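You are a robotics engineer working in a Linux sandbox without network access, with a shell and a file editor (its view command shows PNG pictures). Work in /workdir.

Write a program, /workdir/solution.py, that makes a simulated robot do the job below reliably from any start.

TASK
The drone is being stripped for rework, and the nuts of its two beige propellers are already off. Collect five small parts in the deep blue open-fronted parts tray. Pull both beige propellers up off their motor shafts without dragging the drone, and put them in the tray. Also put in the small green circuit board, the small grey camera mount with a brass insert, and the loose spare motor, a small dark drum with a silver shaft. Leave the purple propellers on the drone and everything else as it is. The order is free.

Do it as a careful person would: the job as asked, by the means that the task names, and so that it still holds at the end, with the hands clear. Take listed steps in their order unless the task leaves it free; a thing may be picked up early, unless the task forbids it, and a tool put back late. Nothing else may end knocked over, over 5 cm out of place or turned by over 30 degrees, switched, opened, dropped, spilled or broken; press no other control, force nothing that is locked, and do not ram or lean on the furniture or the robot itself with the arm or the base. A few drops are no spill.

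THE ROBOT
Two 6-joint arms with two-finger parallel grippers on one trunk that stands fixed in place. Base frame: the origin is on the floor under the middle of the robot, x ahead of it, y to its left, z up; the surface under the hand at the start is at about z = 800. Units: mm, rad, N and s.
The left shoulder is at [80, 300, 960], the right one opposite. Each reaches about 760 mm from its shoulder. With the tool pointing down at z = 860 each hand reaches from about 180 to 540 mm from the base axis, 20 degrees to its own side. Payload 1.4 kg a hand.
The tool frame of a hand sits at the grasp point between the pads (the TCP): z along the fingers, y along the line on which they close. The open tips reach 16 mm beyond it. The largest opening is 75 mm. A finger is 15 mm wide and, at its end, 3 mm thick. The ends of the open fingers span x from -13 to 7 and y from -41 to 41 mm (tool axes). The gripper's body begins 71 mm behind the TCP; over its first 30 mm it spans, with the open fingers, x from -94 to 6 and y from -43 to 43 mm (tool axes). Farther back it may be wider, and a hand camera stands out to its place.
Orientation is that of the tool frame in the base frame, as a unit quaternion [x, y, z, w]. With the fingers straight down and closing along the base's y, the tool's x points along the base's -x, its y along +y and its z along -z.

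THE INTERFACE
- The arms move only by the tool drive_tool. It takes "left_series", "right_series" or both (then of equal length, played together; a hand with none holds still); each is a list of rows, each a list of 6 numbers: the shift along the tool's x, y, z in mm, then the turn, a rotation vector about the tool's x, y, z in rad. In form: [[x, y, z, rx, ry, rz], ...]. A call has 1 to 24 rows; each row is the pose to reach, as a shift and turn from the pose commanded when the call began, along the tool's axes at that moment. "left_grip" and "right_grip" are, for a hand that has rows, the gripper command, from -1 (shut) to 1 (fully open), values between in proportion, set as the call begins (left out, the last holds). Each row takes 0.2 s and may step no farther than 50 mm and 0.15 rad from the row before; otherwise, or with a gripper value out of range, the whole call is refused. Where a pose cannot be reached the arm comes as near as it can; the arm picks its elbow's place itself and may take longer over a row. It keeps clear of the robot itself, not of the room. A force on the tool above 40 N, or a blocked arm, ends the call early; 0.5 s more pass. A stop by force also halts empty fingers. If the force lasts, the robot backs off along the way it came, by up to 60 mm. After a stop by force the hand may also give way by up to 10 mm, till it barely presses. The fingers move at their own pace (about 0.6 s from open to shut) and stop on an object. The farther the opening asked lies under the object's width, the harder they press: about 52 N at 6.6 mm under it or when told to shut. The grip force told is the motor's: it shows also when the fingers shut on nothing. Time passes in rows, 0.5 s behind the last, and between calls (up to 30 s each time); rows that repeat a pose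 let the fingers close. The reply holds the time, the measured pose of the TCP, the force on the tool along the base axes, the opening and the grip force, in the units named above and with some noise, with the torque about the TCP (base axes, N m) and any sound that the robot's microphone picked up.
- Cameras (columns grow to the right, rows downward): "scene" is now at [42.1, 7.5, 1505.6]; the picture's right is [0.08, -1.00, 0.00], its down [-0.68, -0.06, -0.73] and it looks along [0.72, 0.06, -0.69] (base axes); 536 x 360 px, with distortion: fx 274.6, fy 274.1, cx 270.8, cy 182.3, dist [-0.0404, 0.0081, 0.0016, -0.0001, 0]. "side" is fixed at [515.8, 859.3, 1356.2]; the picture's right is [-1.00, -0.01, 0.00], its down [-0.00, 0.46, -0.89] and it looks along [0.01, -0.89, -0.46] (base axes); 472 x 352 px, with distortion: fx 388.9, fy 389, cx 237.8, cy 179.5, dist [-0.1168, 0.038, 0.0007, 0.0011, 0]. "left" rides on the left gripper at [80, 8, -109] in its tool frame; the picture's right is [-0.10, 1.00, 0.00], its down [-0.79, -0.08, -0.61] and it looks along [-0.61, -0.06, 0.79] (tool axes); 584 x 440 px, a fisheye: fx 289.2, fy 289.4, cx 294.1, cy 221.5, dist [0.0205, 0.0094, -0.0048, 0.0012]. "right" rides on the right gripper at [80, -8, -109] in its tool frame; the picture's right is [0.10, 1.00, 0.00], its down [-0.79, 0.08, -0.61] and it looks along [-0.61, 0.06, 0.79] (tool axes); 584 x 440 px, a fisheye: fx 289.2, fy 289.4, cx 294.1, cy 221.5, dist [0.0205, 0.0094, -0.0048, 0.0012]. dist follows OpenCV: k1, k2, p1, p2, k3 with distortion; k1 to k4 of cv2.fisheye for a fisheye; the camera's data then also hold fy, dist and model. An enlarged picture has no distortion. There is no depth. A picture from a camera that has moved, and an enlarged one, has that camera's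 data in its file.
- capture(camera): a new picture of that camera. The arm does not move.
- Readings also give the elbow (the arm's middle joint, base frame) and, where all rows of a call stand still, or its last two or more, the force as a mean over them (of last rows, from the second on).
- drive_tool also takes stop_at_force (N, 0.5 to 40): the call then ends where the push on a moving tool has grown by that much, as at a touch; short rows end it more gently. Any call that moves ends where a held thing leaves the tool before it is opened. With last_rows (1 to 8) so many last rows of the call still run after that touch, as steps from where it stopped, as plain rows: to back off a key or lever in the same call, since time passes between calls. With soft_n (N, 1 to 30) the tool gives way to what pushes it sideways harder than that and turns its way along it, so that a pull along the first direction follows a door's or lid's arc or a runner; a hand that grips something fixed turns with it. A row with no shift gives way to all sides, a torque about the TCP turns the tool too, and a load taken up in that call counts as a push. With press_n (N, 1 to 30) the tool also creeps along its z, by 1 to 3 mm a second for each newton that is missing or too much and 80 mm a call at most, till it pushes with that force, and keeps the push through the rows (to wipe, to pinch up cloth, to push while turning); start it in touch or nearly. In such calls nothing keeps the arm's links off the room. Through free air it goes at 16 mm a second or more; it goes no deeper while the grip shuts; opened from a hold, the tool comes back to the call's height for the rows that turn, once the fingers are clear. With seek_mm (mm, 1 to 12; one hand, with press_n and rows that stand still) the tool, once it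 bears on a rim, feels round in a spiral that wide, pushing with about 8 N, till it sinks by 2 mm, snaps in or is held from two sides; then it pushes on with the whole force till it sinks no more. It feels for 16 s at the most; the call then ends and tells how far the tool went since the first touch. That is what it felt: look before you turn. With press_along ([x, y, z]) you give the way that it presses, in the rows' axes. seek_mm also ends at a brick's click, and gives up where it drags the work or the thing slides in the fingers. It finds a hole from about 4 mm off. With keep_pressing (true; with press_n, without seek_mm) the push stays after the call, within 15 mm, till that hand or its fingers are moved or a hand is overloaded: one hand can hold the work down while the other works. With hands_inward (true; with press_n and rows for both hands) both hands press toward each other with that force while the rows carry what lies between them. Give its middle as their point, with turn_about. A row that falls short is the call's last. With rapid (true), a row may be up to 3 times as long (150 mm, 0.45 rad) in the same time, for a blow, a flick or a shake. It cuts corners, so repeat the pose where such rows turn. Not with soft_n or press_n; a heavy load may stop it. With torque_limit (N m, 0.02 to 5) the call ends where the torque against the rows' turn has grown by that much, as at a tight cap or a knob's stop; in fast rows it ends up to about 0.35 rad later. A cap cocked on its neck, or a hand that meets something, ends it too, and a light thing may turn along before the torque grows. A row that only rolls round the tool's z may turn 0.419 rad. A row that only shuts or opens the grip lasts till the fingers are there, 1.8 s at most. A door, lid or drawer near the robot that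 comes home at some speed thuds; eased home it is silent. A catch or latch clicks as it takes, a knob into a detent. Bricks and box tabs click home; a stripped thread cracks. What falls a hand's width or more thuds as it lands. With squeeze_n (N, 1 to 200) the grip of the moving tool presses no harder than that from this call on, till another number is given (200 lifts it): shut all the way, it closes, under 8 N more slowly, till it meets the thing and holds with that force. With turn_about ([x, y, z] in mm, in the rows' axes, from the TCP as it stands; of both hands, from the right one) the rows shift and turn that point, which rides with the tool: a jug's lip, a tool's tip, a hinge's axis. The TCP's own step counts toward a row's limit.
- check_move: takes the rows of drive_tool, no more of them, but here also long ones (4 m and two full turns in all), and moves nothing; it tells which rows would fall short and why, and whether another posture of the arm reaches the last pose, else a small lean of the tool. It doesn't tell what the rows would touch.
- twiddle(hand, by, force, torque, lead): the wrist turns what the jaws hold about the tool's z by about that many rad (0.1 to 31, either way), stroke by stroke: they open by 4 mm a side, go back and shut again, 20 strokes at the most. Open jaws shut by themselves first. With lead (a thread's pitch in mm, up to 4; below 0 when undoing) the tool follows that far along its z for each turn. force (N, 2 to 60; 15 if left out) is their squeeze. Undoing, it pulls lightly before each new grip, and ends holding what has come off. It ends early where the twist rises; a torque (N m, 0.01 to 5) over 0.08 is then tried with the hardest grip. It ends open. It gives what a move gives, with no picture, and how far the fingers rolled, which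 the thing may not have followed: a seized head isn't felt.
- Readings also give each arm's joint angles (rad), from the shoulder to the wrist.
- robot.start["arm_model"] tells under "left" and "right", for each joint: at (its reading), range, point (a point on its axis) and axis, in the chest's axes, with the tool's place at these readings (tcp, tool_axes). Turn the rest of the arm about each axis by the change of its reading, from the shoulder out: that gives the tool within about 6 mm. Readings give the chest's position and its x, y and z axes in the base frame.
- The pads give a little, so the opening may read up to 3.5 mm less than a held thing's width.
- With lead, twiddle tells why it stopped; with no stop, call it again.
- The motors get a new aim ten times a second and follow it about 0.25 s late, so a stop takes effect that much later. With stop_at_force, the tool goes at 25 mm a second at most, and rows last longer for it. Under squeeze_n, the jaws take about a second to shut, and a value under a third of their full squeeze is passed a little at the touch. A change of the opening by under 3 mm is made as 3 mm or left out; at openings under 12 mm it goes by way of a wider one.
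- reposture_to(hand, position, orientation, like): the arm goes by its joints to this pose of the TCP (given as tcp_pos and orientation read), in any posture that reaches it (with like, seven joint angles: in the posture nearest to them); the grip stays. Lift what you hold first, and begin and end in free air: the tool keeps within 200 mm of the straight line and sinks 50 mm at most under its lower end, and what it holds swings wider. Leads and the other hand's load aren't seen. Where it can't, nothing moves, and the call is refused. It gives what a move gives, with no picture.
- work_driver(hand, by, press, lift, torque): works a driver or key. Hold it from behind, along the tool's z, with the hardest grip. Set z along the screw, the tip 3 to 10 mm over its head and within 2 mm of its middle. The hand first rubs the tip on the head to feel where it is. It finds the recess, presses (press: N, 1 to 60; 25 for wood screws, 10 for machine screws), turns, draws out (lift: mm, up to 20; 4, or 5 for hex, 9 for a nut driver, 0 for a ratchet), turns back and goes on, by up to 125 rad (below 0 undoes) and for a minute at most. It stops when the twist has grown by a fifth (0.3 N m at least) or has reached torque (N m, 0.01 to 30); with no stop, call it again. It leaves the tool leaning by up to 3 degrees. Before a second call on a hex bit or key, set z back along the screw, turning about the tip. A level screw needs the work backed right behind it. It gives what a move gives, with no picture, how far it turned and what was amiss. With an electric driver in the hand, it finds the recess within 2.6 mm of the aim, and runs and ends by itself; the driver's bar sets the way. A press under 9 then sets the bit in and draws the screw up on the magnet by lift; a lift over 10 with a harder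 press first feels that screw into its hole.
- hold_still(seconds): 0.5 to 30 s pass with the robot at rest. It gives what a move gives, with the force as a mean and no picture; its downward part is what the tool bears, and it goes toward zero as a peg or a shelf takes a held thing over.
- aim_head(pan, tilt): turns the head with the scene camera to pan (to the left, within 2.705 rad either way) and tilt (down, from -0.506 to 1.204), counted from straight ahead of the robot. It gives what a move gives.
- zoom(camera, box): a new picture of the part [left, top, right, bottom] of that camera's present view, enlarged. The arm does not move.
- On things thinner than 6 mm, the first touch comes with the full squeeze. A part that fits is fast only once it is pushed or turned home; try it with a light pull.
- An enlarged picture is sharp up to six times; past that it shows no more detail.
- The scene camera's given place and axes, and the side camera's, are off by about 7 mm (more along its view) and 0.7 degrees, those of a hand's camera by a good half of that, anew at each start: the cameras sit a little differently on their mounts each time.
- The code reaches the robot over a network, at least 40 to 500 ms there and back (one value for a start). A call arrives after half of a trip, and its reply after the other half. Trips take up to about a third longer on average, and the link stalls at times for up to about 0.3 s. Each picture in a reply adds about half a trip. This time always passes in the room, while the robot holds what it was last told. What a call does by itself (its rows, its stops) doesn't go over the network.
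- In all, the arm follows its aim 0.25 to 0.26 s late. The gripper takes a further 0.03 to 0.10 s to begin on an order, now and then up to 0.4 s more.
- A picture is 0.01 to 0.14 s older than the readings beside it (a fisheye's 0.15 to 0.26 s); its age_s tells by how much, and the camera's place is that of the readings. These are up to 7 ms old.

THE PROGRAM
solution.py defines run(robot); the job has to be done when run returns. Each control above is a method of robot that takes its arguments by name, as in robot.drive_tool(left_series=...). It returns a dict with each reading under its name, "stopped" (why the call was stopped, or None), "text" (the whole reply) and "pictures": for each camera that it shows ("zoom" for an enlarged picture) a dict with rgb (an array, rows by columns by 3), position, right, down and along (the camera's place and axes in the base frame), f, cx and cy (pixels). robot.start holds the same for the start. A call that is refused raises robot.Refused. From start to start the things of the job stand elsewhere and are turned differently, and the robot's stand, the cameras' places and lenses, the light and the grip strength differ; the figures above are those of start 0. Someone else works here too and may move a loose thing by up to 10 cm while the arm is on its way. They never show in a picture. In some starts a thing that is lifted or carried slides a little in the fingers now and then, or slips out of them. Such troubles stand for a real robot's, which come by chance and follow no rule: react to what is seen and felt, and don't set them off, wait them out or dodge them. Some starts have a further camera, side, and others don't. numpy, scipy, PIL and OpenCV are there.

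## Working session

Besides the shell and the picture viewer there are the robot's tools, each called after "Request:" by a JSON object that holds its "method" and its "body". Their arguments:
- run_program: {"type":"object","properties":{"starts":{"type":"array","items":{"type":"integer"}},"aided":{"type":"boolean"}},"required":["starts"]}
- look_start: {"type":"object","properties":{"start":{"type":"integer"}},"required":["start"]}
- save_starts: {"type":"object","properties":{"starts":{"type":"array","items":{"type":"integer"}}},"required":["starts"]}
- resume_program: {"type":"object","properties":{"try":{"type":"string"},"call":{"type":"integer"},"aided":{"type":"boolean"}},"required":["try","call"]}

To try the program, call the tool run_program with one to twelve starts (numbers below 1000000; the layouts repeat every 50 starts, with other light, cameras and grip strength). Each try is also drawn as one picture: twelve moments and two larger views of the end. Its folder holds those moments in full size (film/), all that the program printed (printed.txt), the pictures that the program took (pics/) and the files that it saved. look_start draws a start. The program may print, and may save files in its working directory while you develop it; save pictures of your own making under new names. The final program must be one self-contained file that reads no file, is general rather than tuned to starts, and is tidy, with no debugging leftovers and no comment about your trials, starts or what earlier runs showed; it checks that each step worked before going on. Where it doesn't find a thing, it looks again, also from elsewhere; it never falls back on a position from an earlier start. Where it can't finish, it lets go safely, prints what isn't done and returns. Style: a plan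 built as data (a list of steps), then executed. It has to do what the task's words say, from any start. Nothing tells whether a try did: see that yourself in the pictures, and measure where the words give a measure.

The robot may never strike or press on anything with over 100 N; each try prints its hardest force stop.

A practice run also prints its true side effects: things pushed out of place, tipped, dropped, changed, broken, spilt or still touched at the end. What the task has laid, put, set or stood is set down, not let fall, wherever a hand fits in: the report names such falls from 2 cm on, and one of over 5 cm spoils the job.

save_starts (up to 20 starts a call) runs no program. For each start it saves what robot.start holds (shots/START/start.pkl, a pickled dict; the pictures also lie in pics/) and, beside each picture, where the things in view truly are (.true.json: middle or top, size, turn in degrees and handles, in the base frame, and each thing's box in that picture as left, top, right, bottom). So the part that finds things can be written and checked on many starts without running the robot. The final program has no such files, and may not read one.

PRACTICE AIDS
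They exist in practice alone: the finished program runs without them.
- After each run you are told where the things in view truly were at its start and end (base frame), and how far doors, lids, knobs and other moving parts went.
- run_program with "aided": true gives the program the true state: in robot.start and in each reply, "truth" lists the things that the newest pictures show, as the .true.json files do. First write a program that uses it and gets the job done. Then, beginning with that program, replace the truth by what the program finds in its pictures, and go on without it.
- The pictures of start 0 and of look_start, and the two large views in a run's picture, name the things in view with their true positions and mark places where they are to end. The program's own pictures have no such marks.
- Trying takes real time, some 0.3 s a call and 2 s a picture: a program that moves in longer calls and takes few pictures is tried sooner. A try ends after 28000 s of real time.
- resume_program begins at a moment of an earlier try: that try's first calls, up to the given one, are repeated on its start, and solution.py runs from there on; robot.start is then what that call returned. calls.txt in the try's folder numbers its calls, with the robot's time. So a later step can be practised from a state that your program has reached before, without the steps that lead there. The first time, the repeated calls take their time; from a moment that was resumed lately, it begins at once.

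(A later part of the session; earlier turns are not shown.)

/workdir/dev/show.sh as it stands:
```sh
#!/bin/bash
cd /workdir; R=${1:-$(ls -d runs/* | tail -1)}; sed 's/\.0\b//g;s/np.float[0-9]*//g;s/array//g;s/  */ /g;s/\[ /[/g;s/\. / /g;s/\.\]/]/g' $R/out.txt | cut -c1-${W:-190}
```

```bash
cd /workdir && for s in 1 3; do echo "=== $s"; W=170 dev/show.sh runs/024_start$s | grep -v "^\[[0-9]*\] fix" | head -170; done
```

```text
=== 1
[0] STEP find the tray and the drone 0
[3] camera True [82.9 3.2 -110.7]
[6] camera True [76.9 -8.2 -109.1]
[18] seat 2 [0 0 -2.4 -1.3 0.7 0 ]
[18] survey [454.8 184.1 800 ] 61 0.98 ('motor', ([538.5, 14.5, 800 ]), 0, 1.72) ('motor', ([450 , -15.5, 800 ]), 0, 0.99) ('mount', ([462.4, -25.7, 800 ]), 77, 1.9) ('bo
[18] STEP put the spare motor in the tray 10.3
[18] grip motor left lean 28 28 58 17
[20] seen motor (([0 , 0.5, 0 ]), 0, 1.78)
[23] seen motor (([-1., 0., 0]), 0, 1.84)
[28] down [-3 -1.6 -0.1] T[542, 21, 802, -31, 0]
[29] shut 26.8 [-2.2 -1.2 1.8] T[543, 20, 802, -31, 0]
[32] up 26.8 T[544, 19, 902, -32, 1]
[34] tray (([-0.9, -0 , 0 ]), (0.2), (0.895)) [-64 0 27.9]
[35] blue beside 0
[43] placed [0 -1.5 -1.6 -0.1 -0.1 -0.2] 26.5 T[423, 133, 811, 29, 28]
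[49] out T[425, 139, 806, 32, 0]
[49] STEP put the camera mount in the tray 71.8
[49] grip mount left lean 21 44 62 3
[51] seen mount (([-0., -1., 0]), -1, 1.79)
[54] seen mount (([-61.1, -21.1, 0 ]), -22, 1.84)
[55] grip mount left lean 7 32 62 25
[57] seen mount (([-0.2, 1.3, 0 ]), 0, 1.74)
[60] seen mount (([0.2, -0.3, 0 ]), -1, 1.8)
[63] down [1.2 -1.9 0.5] T[401, -42, 807, -126, 0]
[64] shut 31 [1.2 -2 0.7] T[403, -43, 807, -127, 0]
[67] up 31 T[402, -42, 894, -126, 1]
[70] tray (([0.8, 3.9, 0 ]), (0), (0.938)) [0 0 22.5]
[71] blue beside 0
[79] placed [-0.6 -0.2 -1.9 0.2 0.1 0.1] 31 T[454, 192, 815, 61, 5]
[85] out T[453, 191, 811, 61, 0]
[85] STEP put the circuit board in the tray 124.4
[85] grip board left lean 0 36 66 31
[87] seen board (([-0.3, -0.5, 0 ]), 0, 0.58)
[90] seen board (([-0.4, 0 , 0 ]), 0, 0.64)
[93] down [-0.2 -0.9 0.3] T[340, -13, 801, 66, 0]
[94] shut 35 [-0.7 -2.4 0.4] T[339, -15, 801, 66, 0]
[97] up 35 T[340, -13, 891, 65, 1]
[99] tray (([-2.2, -2.8, 0 ]), (0.3), (0.91)) [48 0 20]
[100] blue beside 0
[108] placed [0.4 -0.2 -2.6 -0 0.1 0 ] 35 T[477, 232, 806, -29, 0]
[114] out T[476, 232, 805, -29, 0]
[114] STEP pull the right beige propeller off 166.9
[125] survey [454.3 184.2 800 ] 61 0.98 ('propeller', ([700.9, 13.2, 838.5]), 4, 0.7) ('propeller', ([696.4, -166.9, 838.5]), 33, 0.76)
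[125] blade left [-28.2 34.4 6.7] pitch 21 x [-0.3 0.9 -0.1] gap 10
[137] at [1.7 -0.4 -1.6 -0.3 0.1 -0.3] T[716, 17, 842, -95, 0] T[768, -72, 853, 117, 0]
[138] TEXT heard: pop
[138] shut 0.8 [2.4 -0.5 1.4 -0 -0.3 -0 ] T[716, 17, 844, -94, 1] T[768, -72, 853, 117, 0]
[139] TEXT heard: snap
[139] holding [-17.2, 7.7, 7] T[768, -72, 853, 117, 0]
[139] blade right [-2.3 -43.2 6.9] pitch 22 x [0.1 -1 -0 ] gap 28
[144] nofix right
[149] at [0.6 0.5 0.7 -0 0 -0 ] T[695, -174, 842, -95, 0] T[769, -72, 853, 116, 0]
[150] shut 1 [0.6 0.4 -2.7 0.8 0.1 -0.4] T[696, -175, 842, -96, 0] T[769, -72, 853, 117, 0]
[151] lift [0.4 -0.1 0 0.4 0.3 0.2] 1 T[696, -175, 842, -95, 0] T[769, -72, 853, 117, 0]
[152] lift [0.5 0.5 0.3 0.4 1.6 0.2] 0.8 T[696, -175, 842, -95, 0] T[769, -72, 853, 117, 0]
[153] lift [0.8 0.6 0.7 0.4 3.1 0.2] 1 T[696, -175, 842, -95, 0] T[769, -72, 853, 117, 0]
[154] lift [0.4 2.4 2.5 0.2 4 0.5] 0.8 T[696, -174, 844, -95, 1] T[769, -72, 854, 117, 1]
[155] lift [0.2 1.1 4.3 0.1 5 0.8] 1 T[695, -174, 845, -94, 1] T[769, -72, 855, 116, 1]
[156] lift [-0.6 1.8 6.2 -0.2 6.5 0.9] 1 T[694, -173, 847, -94, 1] T[768, -71, 855, 116, 1]
[157] TEXT heard: pop
[157] lift [-2.9 0.4 9.9 -0.9 8.6 0.9] 0.8 T[691, -174, 851, -94, 7] T[767, -73, 853, 115, 0]
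[158] lift [-1.9 0.9 15.9 -1.1 6.7 0.9] 0.8 T[692, -174, 857, -94, 6] T[767, -73, 853, 115, 0]
[159] lift [0.2 -0.3 22.3 -1 4.1 0.3] 0.8 T[695, -175, 863, -95, 4] T[767, -73, 853, 115, 0]
[160] lift [0.3 -0.9 24.4 -0.7 3.2 0.2] 0.8 T[695, -175, 865, -95, 3] T[767, -73, 853, 115, 0]
[161] lift [0.5 -0.9 28.4 -0.6 2.2 0.1] 0.8 T[696, -176, 869, -95, 2] T[767, -73, 853, 115, 0]
[166] TROUBLE something holds the left hand back
[167] TEXT heard: pop
[179] survey [454.4 184.4 800 ] 61 0.98 ('propeller', ([691.4, 4.7, 838.5]), -2, 0.65)
[179] STEP put the first propeller in the tray 249.3
[179] set down at [375.2 -115.4 819.6] pitch 35 tilt 13
[185] laid [-1.7 -1.9 -1.9 -0.8 0.4 0.1] 0.8 T[387, -87, 816, -128, 11]
[187] back T[387, -89, 804, -126, 0]
[198] survey [454.7 184.2 800 ] 61 0.98 ('propeller', ([396.7, -84 , 800 ]), 117, 0.88) ('propeller', ([691.4, 4.7, 838.5]), -2, 0.66)
[198] grip propeller left lean 21 13 53 29
[201] seen propeller (([-0.3, -0.3, 0 ]), 0, 1.01)
[204] seen propeller (([0.5, 0.3, 0 ]), 0, 1.05)
[208] down [-0.7 0.1 1.5] T[387, -89, 804, -126, 0]
[209] shut 11 [-1.4 -0.9 1.7] T[387, -91, 804, -126, 0]
[212] up 11 T[385, -92, 899, -126, 1]
[214] tray (([-1.8, 0.5, 0 ]), (0.7), (0.872)) [40 0 29.4]
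[215] blue beside 0
[223] placed [0.5 0 -2.9 -0.1 0 -0.2] 11 T[476, 207, 818, -61, 9]
[229] out T[476, 206, 809, -61, 7]
[229] STEP pull the left beige propeller off 334.5
[239] survey [454.3 184.1 800 ] 61 0.98 ('propeller', ([691.4, 4.7, 838.5]), -2, 0.65)
[252] holding [-2.6, -0.5, 5.8] T[762, -78, 853, 119, 0]
[252] blade left [-21.1 31.6 7 ] pitch 26 x [-0.1 1 -0.2] gap 11
[264] at [0 -0.1 -1.1 0 0.2 -0.2] T[706, 6, 843, -103, 0] T[762, -78, 853, 119, 0]
[265] shut 0.8 [1.5 0.2 0.7 0.1 -0.1 -0.3] T[706, 6, 843, -101, 6] T[762, -78, 853, 119, 0]
[266] lift [0.1 -0.1 0.4 -0 -0 -0 ] 0.8 T[706, 6, 844, -101, 6] T[762, -78, 853, 119, 0]
[267] lift [0.5 0.1 1 0.1 -0.1 -0 ] 0.8 T[706, 6, 844, -101, 6] T[762, -78, 853, 119, 0]
[268] lift [0 -0.2 2.3 0.1 0.1 0 ] 0.8 T[706, 6, 845, -101, 6] T[762, -78, 853, 119, 0]
[269] lift [-0.1 0.1 2.5 0.3 0.3 -0 ] 0.8 T[706, 6, 845, -101, 6] T[762, -78, 853, 119, 0]
[270] lift [-0.6 0.3 4.5 0.3 0.3 -0 ] 0.8 T[705, 7, 847, -101, 6] T[762, -78, 853, 119, 0]
[271] lift [-0.5 0.3 5.3 0.2 0.6 -0.3] 0.8 T[705, 7, 847, -102, 6] T[762, -78, 853, 119, 0]
[272] lift [-1 0.4 6.2 0.5 1.3 -0.5] 0.8 T[704, 6, 847, -102, 7] T[762, -78, 853, 119, 0]
[273] lift [-0.7 -0.5 15.4 0.1 0.8 -0.5] 0.8 T[705, 6, 857, -102, 6] T[762, -78, 853, 119, 0]
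[274] lift [-1.6 0.4 17.3 0.2 0.6 -0.3] 0.8 T[704, 7, 859, -102, 6] T[762, -78, 853, 119, 0]
[275] lift [-2 0.4 18.8 0.2 0.7 -0.4] 0.8 T[704, 7, 861, -102, 6] T[762, -78, 853, 119, 0]
[276] lift [-1.5 0.2 23.7 0.4 0.7 0.1] 0.8 T[705, 8, 866, -101, 6] T[762, -78, 853, 119, 0]
[277] lift [-0.6 0.7 26.9 0.3 0.4 0.1] 0.8 T[705, 8, 869, -101, 6] T[762, -78, 853, 119, 0]
[278] lift [-0.5 0.1 32.5 -0 0.1 0.2] 0.8 T[706, 8, 875, -101, 6] T[762, -78, 853, 119, 0]
[282] released T[762, -78, 853, 119, 0]
[282] STEP put the second propeller in the tray 400.5
[283] set down at [448.6 480.9 817.2] pitch 34 tilt 8
[289] laid [-0.1 0.7 1.8 0.4 -0.1 0.2] 0.8 T[493, 470, 813, -76, 13]
[291] back T[492, 472, 804, -80, 0]
[302] survey [454.4 184.2 800 ] 61 0.98 ('propeller', ([479.5, 462.2, 800 ]), 14, 0.97)
[302] grip propeller left lean 7 13 53 34
[304] seen propeller (([0.5, -1.2, 0 ]), 0, 1.02)
[307] seen propeller (([-0.4, 0.8, 0 ]), 0, 1.07)
[310] down [-0.4 1 1.8] T[492, 472, 804, -80, 0]
[311] shut 8.5 [-2.2 -0.2 2 ] T[492, 469, 803, -82, 5]
[312] TROUBLE the fingers missed the propeller
[323] survey [454.3 184.1 800 ] 61 0.98 ('propeller', ([478.8, 459.5, 800 ]), 12, 0.99)
[323] STEP put the second propeller in the tray 458.3
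[323] grip propeller left lean 7 13 53 34
[325] seen propeller (([0.4, -0.5, 0 ]), 0, 1)
[328] seen propeller (([-0.3, 0.2, 0 ]), 0, 1.03)
[334] down [-2.6 -0 0.9] T[492, 469, 804, -82, 0]
[338] down [-2.2 -0.1 -0.5] T[492, 469, 804, -82, 0]
[339] shut 4 [-5.5 -1.4 -8.7] T[488, 466, 810, -93, 28]
[340] TROUBLE the fingers missed the propeller
[351] survey [454.2 184.4 800 ] 61 0.98 ('propeller', ([472.5, 462.3, 800 ]), 5, 0.98)
[351] STEP put the second propeller in the tray 498.3
[351] grip propeller left lean 0 13 53 36
[354] seen propeller (([0.2, -0.9, 0 ]), 0, 0.92)
[357] seen propeller (([-0.7, 0.5, 0 ]), 0, 0.95)
[360] down [0.5 -0.5 2.1] T[485, 470, 804, -89, 0]
[361] shut 12.8 [0.8 -0.4 2 ] T[487, 469, 804, -90, 0]
[364] up 12.8 T[486, 470, 896, -90, 1]
[367] tray (([-3.4, -5.8, 0 ]), (0.5), (0.853)) [40 0 36.8]
[368] blue beside 0
[376] placed [-1.5 -0 -3.8 0.1 0.5 0 ] 12.8 T[476, 206, 809, -61, 7]
[382] out T[469, 237, 815, 26, 11]
[393] survey [454.7 184.3 800 ] 61 0.98
=== 3
[0] STEP find the tray and the drone 0
[3] camera True [82.1 8.8 -107.8]
[6] camera True [83.5 -3.1 -108.5]
[18] seat 2 [0 0 -1.3 0.3 0.2 0 ]
[18] survey [492.8 434.9 800 ] 263 0.98 ('motor', ([475.5, 227 , 800 ]), 0, 2.02) ('mount', ([498.4, 103.1, 800 ]), 41, 1.88) ('board', ([410.4, 253.1, 800 ]), 24, 0.46) 
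[18] STEP put the spare motor in the tray 10.9
[18] grip motor left lean 0 28 58 32
[20] seen motor (([0.5, 1.5, 0 ]), 0, 1.38)
[23] seen motor (([-0.5, -0.5, 0 ]), 0, 1.76)
[26] down [0.4 -0.3 -0.8] T[476, 215, 802, 97, 0]
[27] shut 26.6 [-0.7 0 -0.6] T[476, 215, 802, 97, 0]
[30] up 26.6 T[477, 214, 890, 96, 0]
[32] tray (([-0.4, 1.4, 0 ]), (0.2), (0.833)) [-56 0 23.4]
[33] blue beside 0
[41] placed [0.5 0.6 3.3 0.2 -0.1 -0.1] 26.6 T[499, 476, 808, -2, 10]
[47] out T[498, 474, 806, -2, 0]
[47] STEP put the camera mount in the tray 77.4
[47] grip mount left lean 7 32 62 29
[50] seen mount (([-0.3, 0 , 0 ]), 0, 1.81)
[53] seen mount (([-0.1, 0.1, 0 ]), 0, 1.73)
[56] down [-0.2 -2.5 -0.5] T[495, 89, 807, -139, 0]
[57] shut 31 [1 -1.3 0.8] T[496, 88, 807, -140, 0]
[60] up 31 T[496, 88, 896, -140, 1]
[62] tray (([-4.3, 1.1, 0 ]), (1.7), (0.874)) [0 0 22.5]
[63] blue beside 0
[71] placed [0 0.9 -0.1 -0 -0.1 0.1] 31 T[489, 424, 813, -95, 5]
[77] out T[488, 424, 811, -96, 0]
[77] STEP put the circuit board in the tray 122.8
[77] grip board left lean 14 36 66 26
[80] seen board (([-0.1, -0.2, 0 ]), 0, 0.51)
[83] seen board (([-0.4, -1 , 0 ]), 0, 0.58)
[86] down [-1.3 1.4 -0.5] T[409, 241, 801, 114, 0]
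[87] shut 34.9 [-0.5 0 -0.4] T[408, 241, 801, 114, 0]
[90] up 34.7 T[409, 240, 890, 114, 1]
[93] tray (([-6.3, -4.1, 0 ]), (0.6), (0.857)) [40 0 24.1]
[94] blue beside 0
[102] placed [-0.3 -0.1 -2.1 -0.1 0.1 -0.2] 34.7 T[483, 378, 806, -97, 0]
[108] out T[483, 378, 805, -97, 0]
[108] STEP pull the right beige propeller off 173.4
[118] survey [493.2 435.5 800 ] 263 0.98 ('propeller', ([754.4, 136.9, 838.5]), 4, 0.65) ('propeller', ([749.4, -44 , 838.5]), 34, 0.8)
[118] blade left [-28.5 34.1 6.7] pitch 21 x [-0.3 0.9 -0.1] gap 29
[128] at [0.7 0.5 0.7 -0 0.2 -0.3] T[766, 118, 842, -90, 0] T[818, 28, 853, 117, 0]
[129] shut 0.7 [1.2 0.4 0.7 0.1 0.1 -0.3] T[766, 118, 842, -91, 0] T[819, 28, 853, 116, 0]
[130] holding [-2.3, -0.8, 3.8] T[819, 28, 853, 116, 0]
[130] blade right [-1.7 -43.8 6.8] pitch 22 x [0.2 -1 -0 ] gap 30
[142] at [-0.4 1.1 0.3 -0.1 0.2 -0 ] T[747, -74, 842, -90, 0] T[819, 28, 853, 116, 0]
[143] shut 0.9 [-0.3 1.2 0.3 0 0.1 -0 ] T[747, -74, 842, -89, 0] T[819, 28, 853, 116, 0]
[144] lift [0.2 -0.1 1 0 0.8 0 ] 0.9 T[747, -74, 843, -89, 0] T[819, 28, 853, 116, 0]
[145] lift [0.2 0.2 1.9 -0.5 2 0.2] 1.1 T[747, -74, 844, -89, 1] T[819, 28, 854, 116, 0]
[146] TEXT heard: pop
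[146] lift [0.5 -0 4.9 -0.8 3.1 0.1] 0.7 T[747, -74, 846, -89, 5] T[819, 28, 853, 116, 0]
[147] lift [1.1 0.2 5.5 -0.7 2.8 0.2] 0.7 T[747, -74, 846, -89, 5] T[819, 28, 853, 116, 0]
[148] lift [0.7 -0.2 6.4 -0.6 2.3 0.1] 0.7 T[747, -74, 847, -89, 4] T[819, 28, 853, 116, 0]
[149] lift [0.1 -0.1 6.8 -0.4 1.9 0.2] 0.7 T[746, -75, 847, -89, 4] T[819, 28, 853, 116, 0]
[150] lift [-0.7 0.4 7.4 -0.2 1.4 0.3] 0.7 T[746, -75, 847, -89, 3] T[819, 28, 853, 116, 0]
[151] lift [-1.2 -0.2 10.7 -0.2 1.4 0.3] 0.7 T[745, -75, 850, -89, 3] T[818, 27, 853, 116, 0]
[152] lift [-1.5 -0.2 15.6 -0.1 1 0.2] 0.7 T[745, -75, 856, -89, 3] T[818, 27, 853, 116, 0]
[153] lift [-1.5 -0.9 17 0 0.9 0.1] 0.7 T[745, -75, 857, -89, 3] T[818, 27, 853, 116, 0]
[154] lift [-1.5 -1.3 18.5 -0.6 0.8 -0.1] 0.7 T[745, -76, 858, -89, 3] T[818, 27, 853, 116, 0]
[155] lift [-0.7 -2.5 23.3 -0.4 0.5 -0.2] 0.7 T[746, -76, 863, -89, 3] T[818, 27, 853, 116, 0]
[156] lift [-0.3 -0.2 28.6 -0.3 0.3 0 ] 0.7 T[747, -76, 869, -89, 2] T[818, 27, 853, 116, 0]
[162] released T[762, 117, 842, -77, 0] T[815, 25, 853, 117, 0]
[162] STEP put the first propeller in the tray 251.7
[163] set down at [519.5 116.4 821.6] pitch 35 tilt 13
[169] laid [-1.8 -0.8 -2.3 -0.5 0.3 0 ] 0.7 T[515, 130, 816, -89, 13]
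[171] back T[514, 128, 804, -89, 0]
[182] survey [493.1 435.7 800 ] 263 0.98 ('propeller', ([518.2, 156 , 800 ]), 35, 0.83) ('propeller', ([750.2, 133 , 838.5]), 17, 0.66)
[182] grip propeller left lean 7 13 53 33
[184] seen propeller (([-1.4, -0.5, 0 ]), 0, 0.95)
[187] seen propeller (([0.5, -0.2, 0 ]), 0, 0.97)
[190] down [-1.4 2 0.4] T[514, 128, 804, -89, 0]
[191] shut 11.2 [-0.5 -3.3 0.7] T[510, 128, 804, -89, 0]
[194] up 11.2 T[514, 128, 890, -89, 1]
[196] tray (([-5.1, -1.4, 0 ]), (0.6), (0.846)) [32 0 28.3]
[197] blue beside 0
[205] placed [0.1 0.1 -3.2 -0.1 -0.2 -0.3] 11.2 T[482, 383, 811, -100, 7]
[211] out T[482, 383, 811, -100, 6]
[211] STEP pull the left beige propeller off 335.3
[221] survey [493 435.4 800 ] 263 0.98 ('propeller', ([750.2, 133 , 838.5]), 17, 0.65)
[231] TROUBLE something holds the right hand back
[242] survey [493.2 435.5 800 ] 263 0.98 ('propeller', ([750.5, 133.1, 838.5]), 17, 0.66)
[242] STEP pull the left beige propeller off 371.3
[251] survey [493.1 435.6 800 ] 263 0.98 ('propeller', ([750.5, 133.1, 838.5]), 17, 0.66)
[264] holding [-8.3, -2.1, 8.1] T[818, 27, 853, 118, 0]
[264] blade left [-35.8 28.8 6.3] pitch 17 x [-0.2 1 -0.2] gap 24
[273] at [-0.3 0.1 -0.5 -0.1 -0.1 0 ] T[764, 119, 842, -76, 0] T[819, 27, 853, 118, 0]
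[274] shut 0.7 [0.8 0.8 1 -0.2 -0.2 0.3] T[765, 119, 842, -76, 0] T[819, 27, 853, 118, 0]
[275] lift [0.3 0 0.5 -0.2 0.2 0.1] 0.7 T[765, 119, 842, -76, 0] T[819, 27, 853, 118, 0]
[276] lift [0.4 -0 0.8 -0.5 0.9 0.2] 0.7 T[765, 119, 842, -76, 0] T[819, 27, 853, 118, 0]
[277] lift [0.8 0.1 1.1 -1.1 2.1 0.2] 0.9 T[765, 119, 842, -76, 0] T[820, 27, 853, 118, 0]
[278] lift [0.8 0.2 1.8 -1.5 3.2 -0.2] 1.1 T[765, 119, 842, -76, 0] T[820, 27, 853, 118, 0]
[279] lift [0.7 -0.1 2.2 -1.8 4.4 -0.4] 1.4 T[765, 119, 842, -76, 0] T[819, 27, 853, 118, 0]
[280] TEXT heard: pop
[280] lift [-0.2 -0.9 8.5 -1.1 6.2 -0.5] 0.7 T[764, 118, 845, -77, 6] T[819, 27, 853, 118, 0]
[281] lift [-0.2 -1 10.4 -0.4 5.5 -0.9] 0.7 T[764, 118, 846, -78, 6] T[819, 27, 853, 118, 0]
[282] lift [-1.2 -1 11.1 -0.4 4.8 -0.9] 0.7 T[763, 118, 847, -78, 5] T[819, 28, 853, 119, 0]
[283] lift [-1.5 -0.3 14.6 -0.1 3.6 -0.6] 0.7 T[763, 119, 851, -78, 4] T[818, 28, 853, 119, 0]
[284] lift [-1.7 -0.4 16.9 0.1 2.5 -0.5] 0.7 T[763, 119, 855, -77, 3] T[818, 28, 853, 119, 0]
[285] lift [-0.9 0.9 20.5 0.1 1.6 0.1] 0.7 T[764, 120, 859, -77, 2] T[818, 28, 853, 119, 0]
[286] lift [-0.7 1 26.8 0.4 0.9 0.3] 0.7 T[764, 122, 866, -77, 1] T[818, 28, 853, 119, 0]
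[287] lift [0.3 2.9 30.8 0.2 0.6 0.5] 0.7 T[765, 121, 870, -77, 1] T[818, 28, 853, 119, 0]
[291] released T[819, 28, 853, 119, 0]
[291] STEP put the second propeller in the tray 447.7
[292] set down at [490.5 193.9 826.4] pitch 30 tilt 13
[298] laid [-0.6 -0.6 0.1 -0.3 0 -0.4] 0.7 T[533, 144, 814, -87, 13]
[300] back T[531, 147, 804, -94, 0]
[311] survey [493 435.3 800 ] 263 0.98 ('propeller', ([520.5, 164.3, 800 ]), 0, 0.78)
[311] grip propeller left lean 0 13 53 35
[314] seen propeller (([-0.5, -0.6, 0 ]), 0, 0.85)
[317] seen propeller (([2.8, 1.5, 0 ]), -2, 0.83)
[320] down [-0.1 0.9 1.3] T[531, 147, 804, -94, 0]
[321] shut 12.8 [0.3 -1 1.2] T[534, 148, 803, -98, 1]
[324] up 12.8 T[537, 145, 905, -97, 1]
[327] tray (([-6.5, 2.7, 0 ]), (1.5), (0.822)) [56 0 31.9]
[328] blue beside 0
[336] placed [0.6 0.3 -2.6 -0 -0.1 -0 ] 12.8 T[482, 383, 810, -99, 8]
[342] out T[469, 360, 814, 110, 10]
[352] survey [493.2 435.5 800 ] 263 0.98
```

```bash
cd /workdir && for s in 4 5; do echo "=== $s"; W=170 dev/show.sh runs/024_start$s | grep -v "^\[[0-9]*\] fix" | grep -v "\] lift\|blue beside 0\|\] up \|\] out \|\] seen .*(\(\[-\?[01][ ,.]\)" | head -135; done
```

```text
=== 4
[0] STEP find the tray and the drone 0
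[3] camera True [90 13.6 -114.6]
[6] camera True [77.3 -10.4 -104.7]
[18] seat 2 [0 0 8.9 0.2 -0.7 0 ]
[18] survey [398.2 215.2 800 ] 29 0.93 ('motor', ([534.5, -104.5, 800 ]), 0, 2.13) ('mount', ([459.8, -210.2, 800 ]), 135, 1.96) ('board', ([484 , 21.9, 800 ]), 178, 0.49
[18] STEP put the spare motor in the tray 12.6
[18] grip motor left lean 42 28 58 15
[24] seen motor (([-2.5, 0.5, 0 ]), 0, 1.92)
[27] down [-6.7 -1.8 -2.6] T[528, -114, 802, 30, 0]
[29] down [-10 -2.2 -7.2] T[528, -114, 802, 30, 0]
[35] down [-1.2 -1.6 0.9] T[528, -114, 802, 30, 0]
[36] shut 26.8 [-1.3 -0.6 1.4] T[528, -114, 802, 30, 0]
[41] tray (([-2.6, 2.6, 0 ]), (-0.1), (0.872)) [-64 0 28.3]
[50] placed [1.1 0.4 -0.1 -0.1 0 0.1] 26.5 T[334, 177, 813, 83, 41]
[56] STEP put the camera mount in the tray 107.5
[56] grip mount left lean 42 32 62 13
[61] seen mount None
[67] down [2 0.4 -1.2] T[427, -272, 807, -73, 0]
[68] shut 0 [-1.1 1.1 1.2] T[427, -272, 807, -73, 0]
[69] TROUBLE the fingers missed the mount
[81] survey [398.2 215 800 ] 28 0.94 ('motor', ([425.5, -252 , 800 ]), 0, 0.98) ('mount', ([435.6, -269.5, 800 ]), 108, 1.89) ('board', ([484 , 21.9, 800 ]), 178, 0.49) (
[81] STEP put the camera mount in the tray 143.5
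[81] grip mount right lean 0 32 62 18
[89] down [-0.3 0.7 0.6] T[424, -277, 807, -72, 0]
[90] shut 31.2 [-0.5 0.7 0.6] T[425, -277, 807, -72, 0]
[93] STEP put the camera mount in the tray 185.2
[93] set down at [380 -59.8 816 ] pitch 90 tilt 0
[100] laid [0.8 1.2 2.4 -0.1 -0.1 0.1] 31.2 T[374, -70, 808, 89, 2]
[102] back T[372, -71, 807, 89, 0]
[113] survey [397.7 215.5 800 ] 28 0.94 ('motor', ([369.5, -52.5, 800 ]), 0, 0.98) ('mount', ([381.6, -63.2, 800 ]), 90, 1.93) ('board', ([484.3, 21.8, 800 ]), 177, 0.45)
[113] grip mount left lean 7 44 74 15
[122] down [-3.1 -2.8 -2.6] T[372, -71, 807, 89, 0]
[123] shut 43 [-1.2 -1 -1.9] T[372, -73, 807, 89, 0]
[128] tray (([-4.4, 1.5, 0 ]), (0.5), (0.879)) [-16 0 25.3]
[137] placed [0.7 0.3 -0.1 0.3 -0.1 -0.1] 43 T[371, 198, 816, 117, 20]
[143] STEP put the circuit board in the tray 282.4
[143] grip board left lean 14 36 66 26
[151] down [-2.3 -1.6 -1.6] T[477, 13, 801, -3, 0]
[152] shut 10.8 [-2.6 -2 -0.5] T[477, 8, 801, -4, 0]
[153] TROUBLE the fingers missed the board
[164] survey [397.1 215.9 800 ] 28 0.94 ('board', ([484.6, 28 , 800 ]), 174, 0.48) ('propeller', ([661.3, -69.7, 838.5]), 5, 0.72) ('propeller', ([658.6, -250.8, 838.5]),
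[164] STEP put the circuit board in the tray 310.6
[164] grip board left lean 14 36 66 26
[174] down [-1.2 2 2.1] T[477, 19, 801, -6, 0]
[175] shut 35 [-1.7 1 2 ] T[479, 19, 802, -6, 0]
[180] tray (([-0.3, -0.6, 0 ]), (1.5), (0.869)) [40 0 21.9]
[189] placed [0.3 0.6 -2.3 -0.1 -0.6 -0.3] 35 T[428, 228, 806, 118, 2]
[195] STEP pull the right beige propeller off 387.6
[205] survey [397.7 215.3 800 ] 28 0.94 ('propeller', ([661.3, -69.7, 838.5]), 5, 0.72) ('propeller', ([658.7, -250.8, 838.5]), 34, 0.72)
[205] blade left [-28.7 35.3 6.4] pitch 19 x [-0.1 1 -0.2] gap 26
[218] at [1.3 -0.9 0.3 -0.2 -0.6 0.1] T[666, -82, 842, -90, 0] T[718, -172, 853, 117, 0]
[219] shut 0.8 [2.1 -1.3 0.5 -0 -0.5 -0.1] T[666, -82, 842, -90, 0] T[719, -172, 853, 117, 0]
[220] holding [-14.6, 11, 8] T[719, -172, 853, 117, 0]
[220] blade right [-1.8 -43.2 6.9] pitch 22 x [0.1 -1 -0 ] gap 31
[225] nofix right
[231] at [0.8 0.3 0.9 -0.1 -0.1 -0 ] T[645, -274, 842, -95, 0] T[719, -172, 853, 116, 0]
[232] shut 1 [0.1 0.4 -1.2 0.5 0.4 -0.3] T[645, -275, 842, -95, 0] T[719, -172, 853, 116, 0]
[237] TEXT heard: pop
[249] released T[663, -85, 842, -88, 0] T[717, -175, 853, 117, 0]
[249] STEP put the first propeller in the tray 484.3
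[251] set down at [416.2 -63 819.6] pitch 35 tilt 13
[257] laid [-0.9 -0.5 -0.3 0.3 -0.3 0.1] 0.8 T[406, -43, 817, -98, 11]
[259] back T[406, -45, 804, -97, 0]
[270] survey [397.8 215.7 800 ] 28 0.94 ('propeller', ([418 , -23.6, 800 ]), 27, 0.9) ('propeller', ([658.4, -73 , 838.5]), 7, 0.7)
[270] grip propeller left lean 0 13 53 35
[282] down [-2.2 -2.9 1.8] T[406, -45, 804, -97, 0]
[286] down [-0.2 -2 0.9] T[406, -45, 804, -97, 0]
[287] shut 11.2 [0.1 -1.2 1 ] T[407, -47, 804, -97, 0]
[292] tray (([0.2, 1.6, 0 ]), (0.7), (0.883)) [24 0 24.3]
[301] placed [0.4 0.5 -2.4 -0.1 -0.1 -0 ] 11.2 T[406, 204, 812, -94, 0]
[307] STEP pull the left beige propeller off 597.8
[317] survey [397.2 215.3 800 ] 28 0.94 ('propeller', ([658.4, -73 , 838.5]), 7, 0.71)
[330] holding [-5.5, -2.2, 8.5] T[719, -173, 853, 118, 0]
[330] blade left [-30 34.8 6.3] pitch 17 x [-0 1 -0.2] gap 24
[343] at [0.4 -0.1 -1.7 -0.1 -0.2 0.1] T[666, -84, 842, -87, 0] T[720, -173, 853, 118, 0]
[344] shut 0.8 [1.8 0.1 1 -0.7 -0.5 0.5] T[666, -84, 842, -87, 0] T[721, -173, 853, 118, 0]
[351] TEXT heard: pop
[361] released T[720, -171, 853, 119, 0]
[361] STEP put the second propeller in the tray 688.9
[362] set down at [395.9 511.4 826.4] pitch 30 tilt 13
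[369] laid [-0.5 -0.3 -1.2 0.2 0.2 0 ] 0.8 T[444, 526, 811, -26, 13]
[371] back T[441, 526, 804, -32, 0]
[382] survey [398.2 215.2 800 ] 28 0.94 ('propeller', ([434.8, 523.5, 800 ]), 63, 1.06)
[382] grip propeller left lean 0 13 53 36
[390] down [0.4 0.1 1.2] T[441, 526, 804, -32, 0]
[391] shut 12.2 [-0.5 0.8 1.2] T[442, 524, 804, -37, 0]
[396] tray (([0.9, 0.2, 0 ]), (0.7), (0.863)) [16 0 31.3]
[405] placed [0.8 0.8 -3.6 0.1 0.2 -0 ] 12.2 T[417, 213, 816, -71, 0]
[421] survey [397.2 215.1 800 ] 28 0.94
[421] STEP put the spare motor in the tray 794
[432] TROUBLE the motor is not to be seen
[443] survey [397.2 215.2 800 ] 28 0.94
[443] STEP put the spare motor in the tray 841.5
[454] TROUBLE the motor is not to be seen
[465] survey [397.2 215.6 800 ] 28 0.94
[465] STEP put the spare motor in the tray 888.9
[476] TROUBLE the motor is not to be seen
[487] survey [397.2 215.6 800 ] 28 0.94
[487] STEP put the spare motor in the tray 936.9
[498] TROUBLE the motor is not to be seen
[509] survey [398.2 215.2 800 ] 28 0.94
[509] STEP put the spare motor in the tray 984.9
[520] TROUBLE the motor is not to be seen
[531] survey [397.1 215.6 800 ] 28 0.94
[540] survey [397.2 215.2 800 ] 28 0.94
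[540] STEP put the spare motor in the tray 1032.7
[551] TROUBLE the motor is not to be seen
[562] survey [398.2 215.5 800 ] 28 0.94
[562] STEP put the spare motor in the tray 1095.2
[573] TROUBLE the motor is not to be seen
[584] survey [397.2 215.9 800 ] 28 0.94
[584] STEP put the spare motor in the tray 1143
[595] TROUBLE the motor is not to be seen
[606] survey [398.1 215.1 800 ] 28 0.94
[606] STEP put the spare motor in the tray 1190.5
[617] TROUBLE the motor is not to be seen
[628] survey [397.2 215.2 800 ] 28 0.94
[628] STEP put the spare motor in the tray 1238.6
[639] TROUBLE the motor is not to be seen
[650] survey [397.2 215.3 800 ] 28 0.94
[659] survey [397.2 215.3 800 ] 28 0.94
=== 5
[0] STEP find the tray and the drone 0
[3] camera True [77.7 6.1 -103.8]
[6] camera True [77.5 -6.9 -104.8]
[18] seat 2 [0 0 -0.7 -0.1 -0.3 0 ]
[18] survey [458.4 244.2 800 ] 39 0.95 ('motor', ([472.5, 32.5, 800 ]), 0, 1.59) ('motor', ([513.5, -156 , 800 ]), 0, 0.93) ('mount', ([533.7, -168 , 800 ]), 152, 1.88) (
[18] STEP put the spare motor in the tray 11.4
[18] grip motor left lean 0 28 58 31
[21] seen motor (([2.5, 0.5, 0 ]), 0, 1.09)
[27] down [-1.5 2.3 -1 ] T[467, -40, 802, -31, 0]
[28] shut 0.2 [-1.2 1.8 1.1] T[467, -40, 802, -31, 0]
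[29] TROUBLE the fingers missed the motor
[41] survey [458.6 244.3 800 ] 39 0.95 ('motor', ([465.5, -41.5, 800 ]), 0, 1.87) ('mount', ([533.7, -168.1, 800 ]), 152, 1.88) ('board', ([388.5, 70.4, 800 ]), 9, 0.53) 
[41] STEP put the spare motor in the tray 67.9
[41] grip motor left lean 0 28 58 27
[44] seen motor (([2.5, -0.5, 0 ]), 0, 1.39)
[51] down [-0 2.2 -0.5] T[467, -40, 802, -31, 0]
[52] shut 27 [-0.2 0.7 0.1] T[468, -42, 802, -30, 0]
[58] tray (([-4.4, 0 , 0 ]), (-0.2), (0.898)) [-72 0 23.4]
[67] placed [0.6 -0.7 0 -0.1 0.1 -0.1] 26.9 T[401, 202, 808, 159, 12]
[73] STEP put the camera mount in the tray 144.4
[74] grip mount right lean 14 32 62 27
[83] down [-0.5 1 1.1] T[532, -166, 807, -28, 0]
[84] shut 30.9 [-1.2 1.5 1.3] T[533, -164, 807, -28, 0]
[87] STEP put the camera mount in the tray 172.6
[87] set down at [418.4 -80 817.2] pitch 76 tilt 0
[93] laid [-1.5 -0 -0.3 0 0.5 -0 ] 30.9 T[415, -78, 807, 0, 1]
[95] back T[415, -78, 807, 0, 0]
[106] survey [458.9 243.7 800 ] 39 0.95 ('motor', ([398 , -74.5, 800 ]), 0, 0.96) ('mount', ([416.8, -80 , 800 ]), 0, 1.91) ('board', ([388.5, 70.4, 800 ]), 9, 0.54) ('pr
[106] grip mount left lean 21 32 62 12
[116] down [-0.1 -0.3 0.6] T[415, -78, 807, 0, 0]
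[117] shut 30.9 [-0.1 -0.7 1 ] T[415, -81, 807, 0, 0]
[122] tray (([-4.6, -0.4, 0 ]), (0.1), (0.882)) [-24 0 31.9]
[131] placed [1.7 -0.8 -0.9 -0 -0.2 0.1] 30.9 T[434, 227, 822, 39, 33]
[137] STEP put the circuit board in the tray 259.6
[137] grip board left lean 14 36 66 18
[146] down [-0.7 1.2 0.4] T[388, 72, 801, -81, 0]
[147] shut 35 [-0.4 0.3 0.2] T[388, 72, 802, -81, 0]
[153] tray (([0.7, 1.6, 0 ]), (0.1), (0.879)) [8 0 28.4]
[162] placed [1.5 0.2 -1.9 0.1 0.1 -0 ] 35 T[469, 256, 812, 39, 15]
[168] STEP pull the right beige propeller off 317.3
[178] survey [458.6 244 800 ] 39 0.95 ('propeller', ([703.4, -32 , 838.5]), 4, 0.71) ('propeller', ([698.8, -212.9, 838.5]), 33, 0.76)
[178] blade left [-28.3 35.6 6.4] pitch 19 x [-0.1 1 -0.2] gap 26
[191] at [4.3 3.1 16.3 -0.5 -2.4 1.1] T[714, -37, 842, -112, 0] T[768, -122, 853, 117, 0]
[192] shut 0 [2.7 2.4 6.6 0.4 -1.2 0.8] T[714, -37, 842, -112, 0] T[768, -122, 853, 117, 0]
[195] TROUBLE something holds the left hand back
[206] survey [458.5 244.3 800 ] 39 0.95 ('propeller', ([703.2, -32 , 838.5]), 12, 0.72) ('propeller', ([698.8, -212.9, 838.5]), 33, 0.76)
[206] STEP pull the right beige propeller off 372.1
[215] survey [458.6 243.1 800 ] 39 0.95 ('propeller', ([703.2, -32 , 838.5]), 12, 0.72) ('propeller', ([698.8, -212.9, 838.5]), 33, 0.76)
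[215] blade left [-33 32 6.3] pitch 17 x [-0.1 1 -0.2] gap 24
[225] at [0.1 0.8 0 -0.2 -0.3 0.1] T[716, -30, 842, -82, 0] T[768, -122, 853, 117, 0]
[226] shut 0.9 [0.5 1.1 0.5 -0.6 -0.1 0.3] T[716, -30, 842, -82, 0] T[768, -122, 853, 117, 0]
[227] holding [-1.9, -1.3, 3.9] T[769, -122, 853, 117, 0]
[227] blade right [-2.2 -43.2 6.9] pitch 22 x [0.1 -1 -0 ] gap 31
[232] nofix right
[236] at [-0.9 1.6 0.4 -0 -0.2 -0 ] T[695, -224, 842, -97, 0] T[769, -122, 853, 116, 0]
[237] shut 1 [-0.2 1.2 -0.6 0.9 -0.2 -0.1] T[695, -224, 842, -97, 0] T[769, -122, 853, 116, 0]
[244] TEXT heard: pop
[255] released T[709, -37, 842, -92, 0] T[763, -126, 853, 118, 0]
[255] STEP put the first propeller in the tray 467.2
[257] set down at [395.2 -55.4 819.6] pitch 35 tilt 13
[263] laid [-2.1 -1.9 -0.9 -0.6 0.3 0.2] 0.9 T[404, -32, 817, -129, 10]
[265] back T[401, -33, 804, -131, 0]
[276] survey [458.5 243.4 800 ] 39 0.95 ('propeller', ([412.6, -25.4, 800 ]), 113, 0.88) ('propeller', ([696.3, -37.1, 838.5]), 2, 0.69)
[276] grip propeller left lean 0 13 53 36
[286] down [-1 2 1.2] T[401, -33, 804, -131, 0]
[287] shut 11.2 [0.7 -1.4 1.6] T[400, -32, 804, -130, 0]
[293] tray (([-1 , 0.3, 0 ]), (0.1), (0.898)) [8 0 33.5]
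[302] placed [-1.3 -0 -3.1 0.1 -0.2 0.2] 11.2 T[472, 255, 820, 37, 0]
[308] STEP pull the left beige propeller off 571.5
[318] survey [458.7 243.8 800 ] 39 0.95 ('propeller', ([696.3, -37.1, 838.5]), 2, 0.69)
[328] TROUBLE something holds the right hand back
[339] survey [458.6 243.9 800 ] 39 0.95 ('propeller', ([697.2, -37 , 838.5]), 3, 0.69)
[339] STEP pull the left beige propeller off 611.9
[348] survey [458.5 243.8 800 ] 39 0.95 ('propeller', ([697.2, -37 , 838.5]), 3, 0.69)
[358] TROUBLE something holds the right hand back
[369] survey [458.9 243.5 800 ] 39 0.95 ('propeller', ([697.5, -37 , 838.5]), 3, 0.71)
[369] STEP pull the left beige propeller off 659.1
[378] survey [458.8 243.7 800 ] 39 0.95 ('propeller', ([697.5, -37 , 838.5]), 3, 0.71)
[387] holding [-10.6, -1.8, 7.2] T[767, -124, 853, 119, 0]
[387] blade left [-27.8 36 6.4] pitch 19 x [-0.1 1 -0.2] gap 26
[400] at [-0.5 1.2 0.9 -0.3 -0.5 0.1] T[712, -37, 842, -91, 0] T[768, -124, 853, 119, 0]
[401] shut 0.7 [-0.2 0.5 0.1 -0.4 0.1 0.2] T[712, -37, 842, -91, 0] T[769, -124, 853, 119, 0]
[406] TEXT heard: pop
[417] released T[769, -122, 853, 120, 0]
[417] STEP put the second propeller in the tray 745.3
[418] set down at [436.5 530.5 825.5] pitch 32 tilt 13
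[425] laid [-1.5 -0.1 -1.9 -0 0.2 0.2] 0.9 T[490, 530, 811, -51, 13]
[427] back T[488, 531, 804, -58, 0]
[438] survey [458.6 243.1 800 ] 39 0.95 ('propeller', ([477 , 522.6, 800 ]), 36, 0.97)
[438] grip propeller left lean 7 13 53 34
[449] down [-1.2 0 0.6] T[488, 531, 804, -58, 0]
[450] shut 8.8 [-2.6 -0.8 0.7] T[490, 528, 803, -60, 3]
[451] TROUBLE the fingers missed the propeller
[462] survey [458.7 243.7 800 ] 39 0.95 ('propeller', ([478.1, 520.1, 800 ]), 34, 0.98)
[462] STEP put the second propeller in the tray 818.7
[462] grip propeller left lean 7 13 53 34
[473] down [-4.9 -0.2 -4.8] T[489, 528, 804, -60, 0]
[479] down [-2.8 0.1 -1.8] T[489, 528, 804, -60, 0]
[485] down [-7.6 -1.6 -4.8] T[489, 528, 804, -60, 0]
[486] TROUBLE the fingers do not come down round the propeller
[497] survey [458.7 243.5 800 ] 39 0.95 ('propeller', ([478.2, 520.1, 800 ]), 34, 0.99)
[497] STEP put the second propeller in the tray 872.6
[497] grip propeller left lean 7 13 53 34
[508] down [-0.6 0.7 1.3] T[489, 528, 804, -60, 0]
[509] shut 7.8 [-1.3 -0.3 0.9] T[489, 524, 803, -64, 6]
[510] TROUBLE the fingers missed the propeller
[521] survey [458.7 243.6 800 ] 39 0.95 ('propeller', ([477.3, 517 , 800 ]), 30, 0.98)
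[521] STEP put the second propeller in the tray 917.2
[521] grip propeller left lean 7 13 53 34
[532] down [-1.9 -0.4 0.5] T[489, 524, 804, -64, 0]
[533] shut 8.2 [-3 -2 0.5] T[490, 520, 803, -67, 7]
[534] TROUBLE the fingers missed the propeller
[545] survey [458.6 243.7 800 ] 39 0.95 ('propeller', ([478.3, 514.1, 800 ]), 27, 0.97)
[545] STEP put the second propeller in the tray 962.6
[545] grip propeller left lean 7 13 53 34
[556] down [0.5 -0.2 -0.7] T[490, 520, 804, -67, 0]
[557] shut 4.9 [-2.3 -1.1 -5 ] T[487, 514, 805, -76, 15]
[558] TROUBLE the fingers missed the propeller
[569] survey [458.6 244.2 800 ] 39 0.95 ('propeller', ([473.8, 511.2, 800 ]), 18, 0.97)
[578] survey [458.7 243.8 800 ] 39 0.95 ('propeller', ([473.8, 511.1, 800 ]), 18, 0.97)
[578] STEP put the spare motor in the tray 1007
[589] TROUBLE the motor is not to be seen
[600] survey [458.8 244.2 800 ] 39 0.95 ('propeller', ([473.8, 511.1, 800 ]), 18, 0.98)
[600] STEP put the spare motor in the tray 1064.3
[611] TROUBLE the motor is not to be seen
[622] survey [458.7 243.8 800 ] 39 0.95 ('propeller', ([473.8, 511.1, 800 ]), 18, 0.98)
[622] STEP put the spare motor in the tray 1108.1
[633] TROUBLE the motor is not to be seen
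[644] survey [458.7 243.6 800 ] 39 0.95 ('propeller', ([473.8, 511.1, 800 ]), 18, 0.98)
[644] STEP put the spare motor in the tray 1152.1
[655] TROUBLE the motor is not to be seen
[666] survey [458.7 243.8 800 ] 39 0.95 ('propeller', ([473.8, 511.1, 800 ]), 18, 0.98)
[666] STEP put the spare motor in the tray 1194.9
[677] TROUBLE the motor is not to be seen
[688] survey [458.7 243.6 800 ] 39 0.95 ('propeller', ([473.8, 511.2, 800 ]), 18, 0.98)
```

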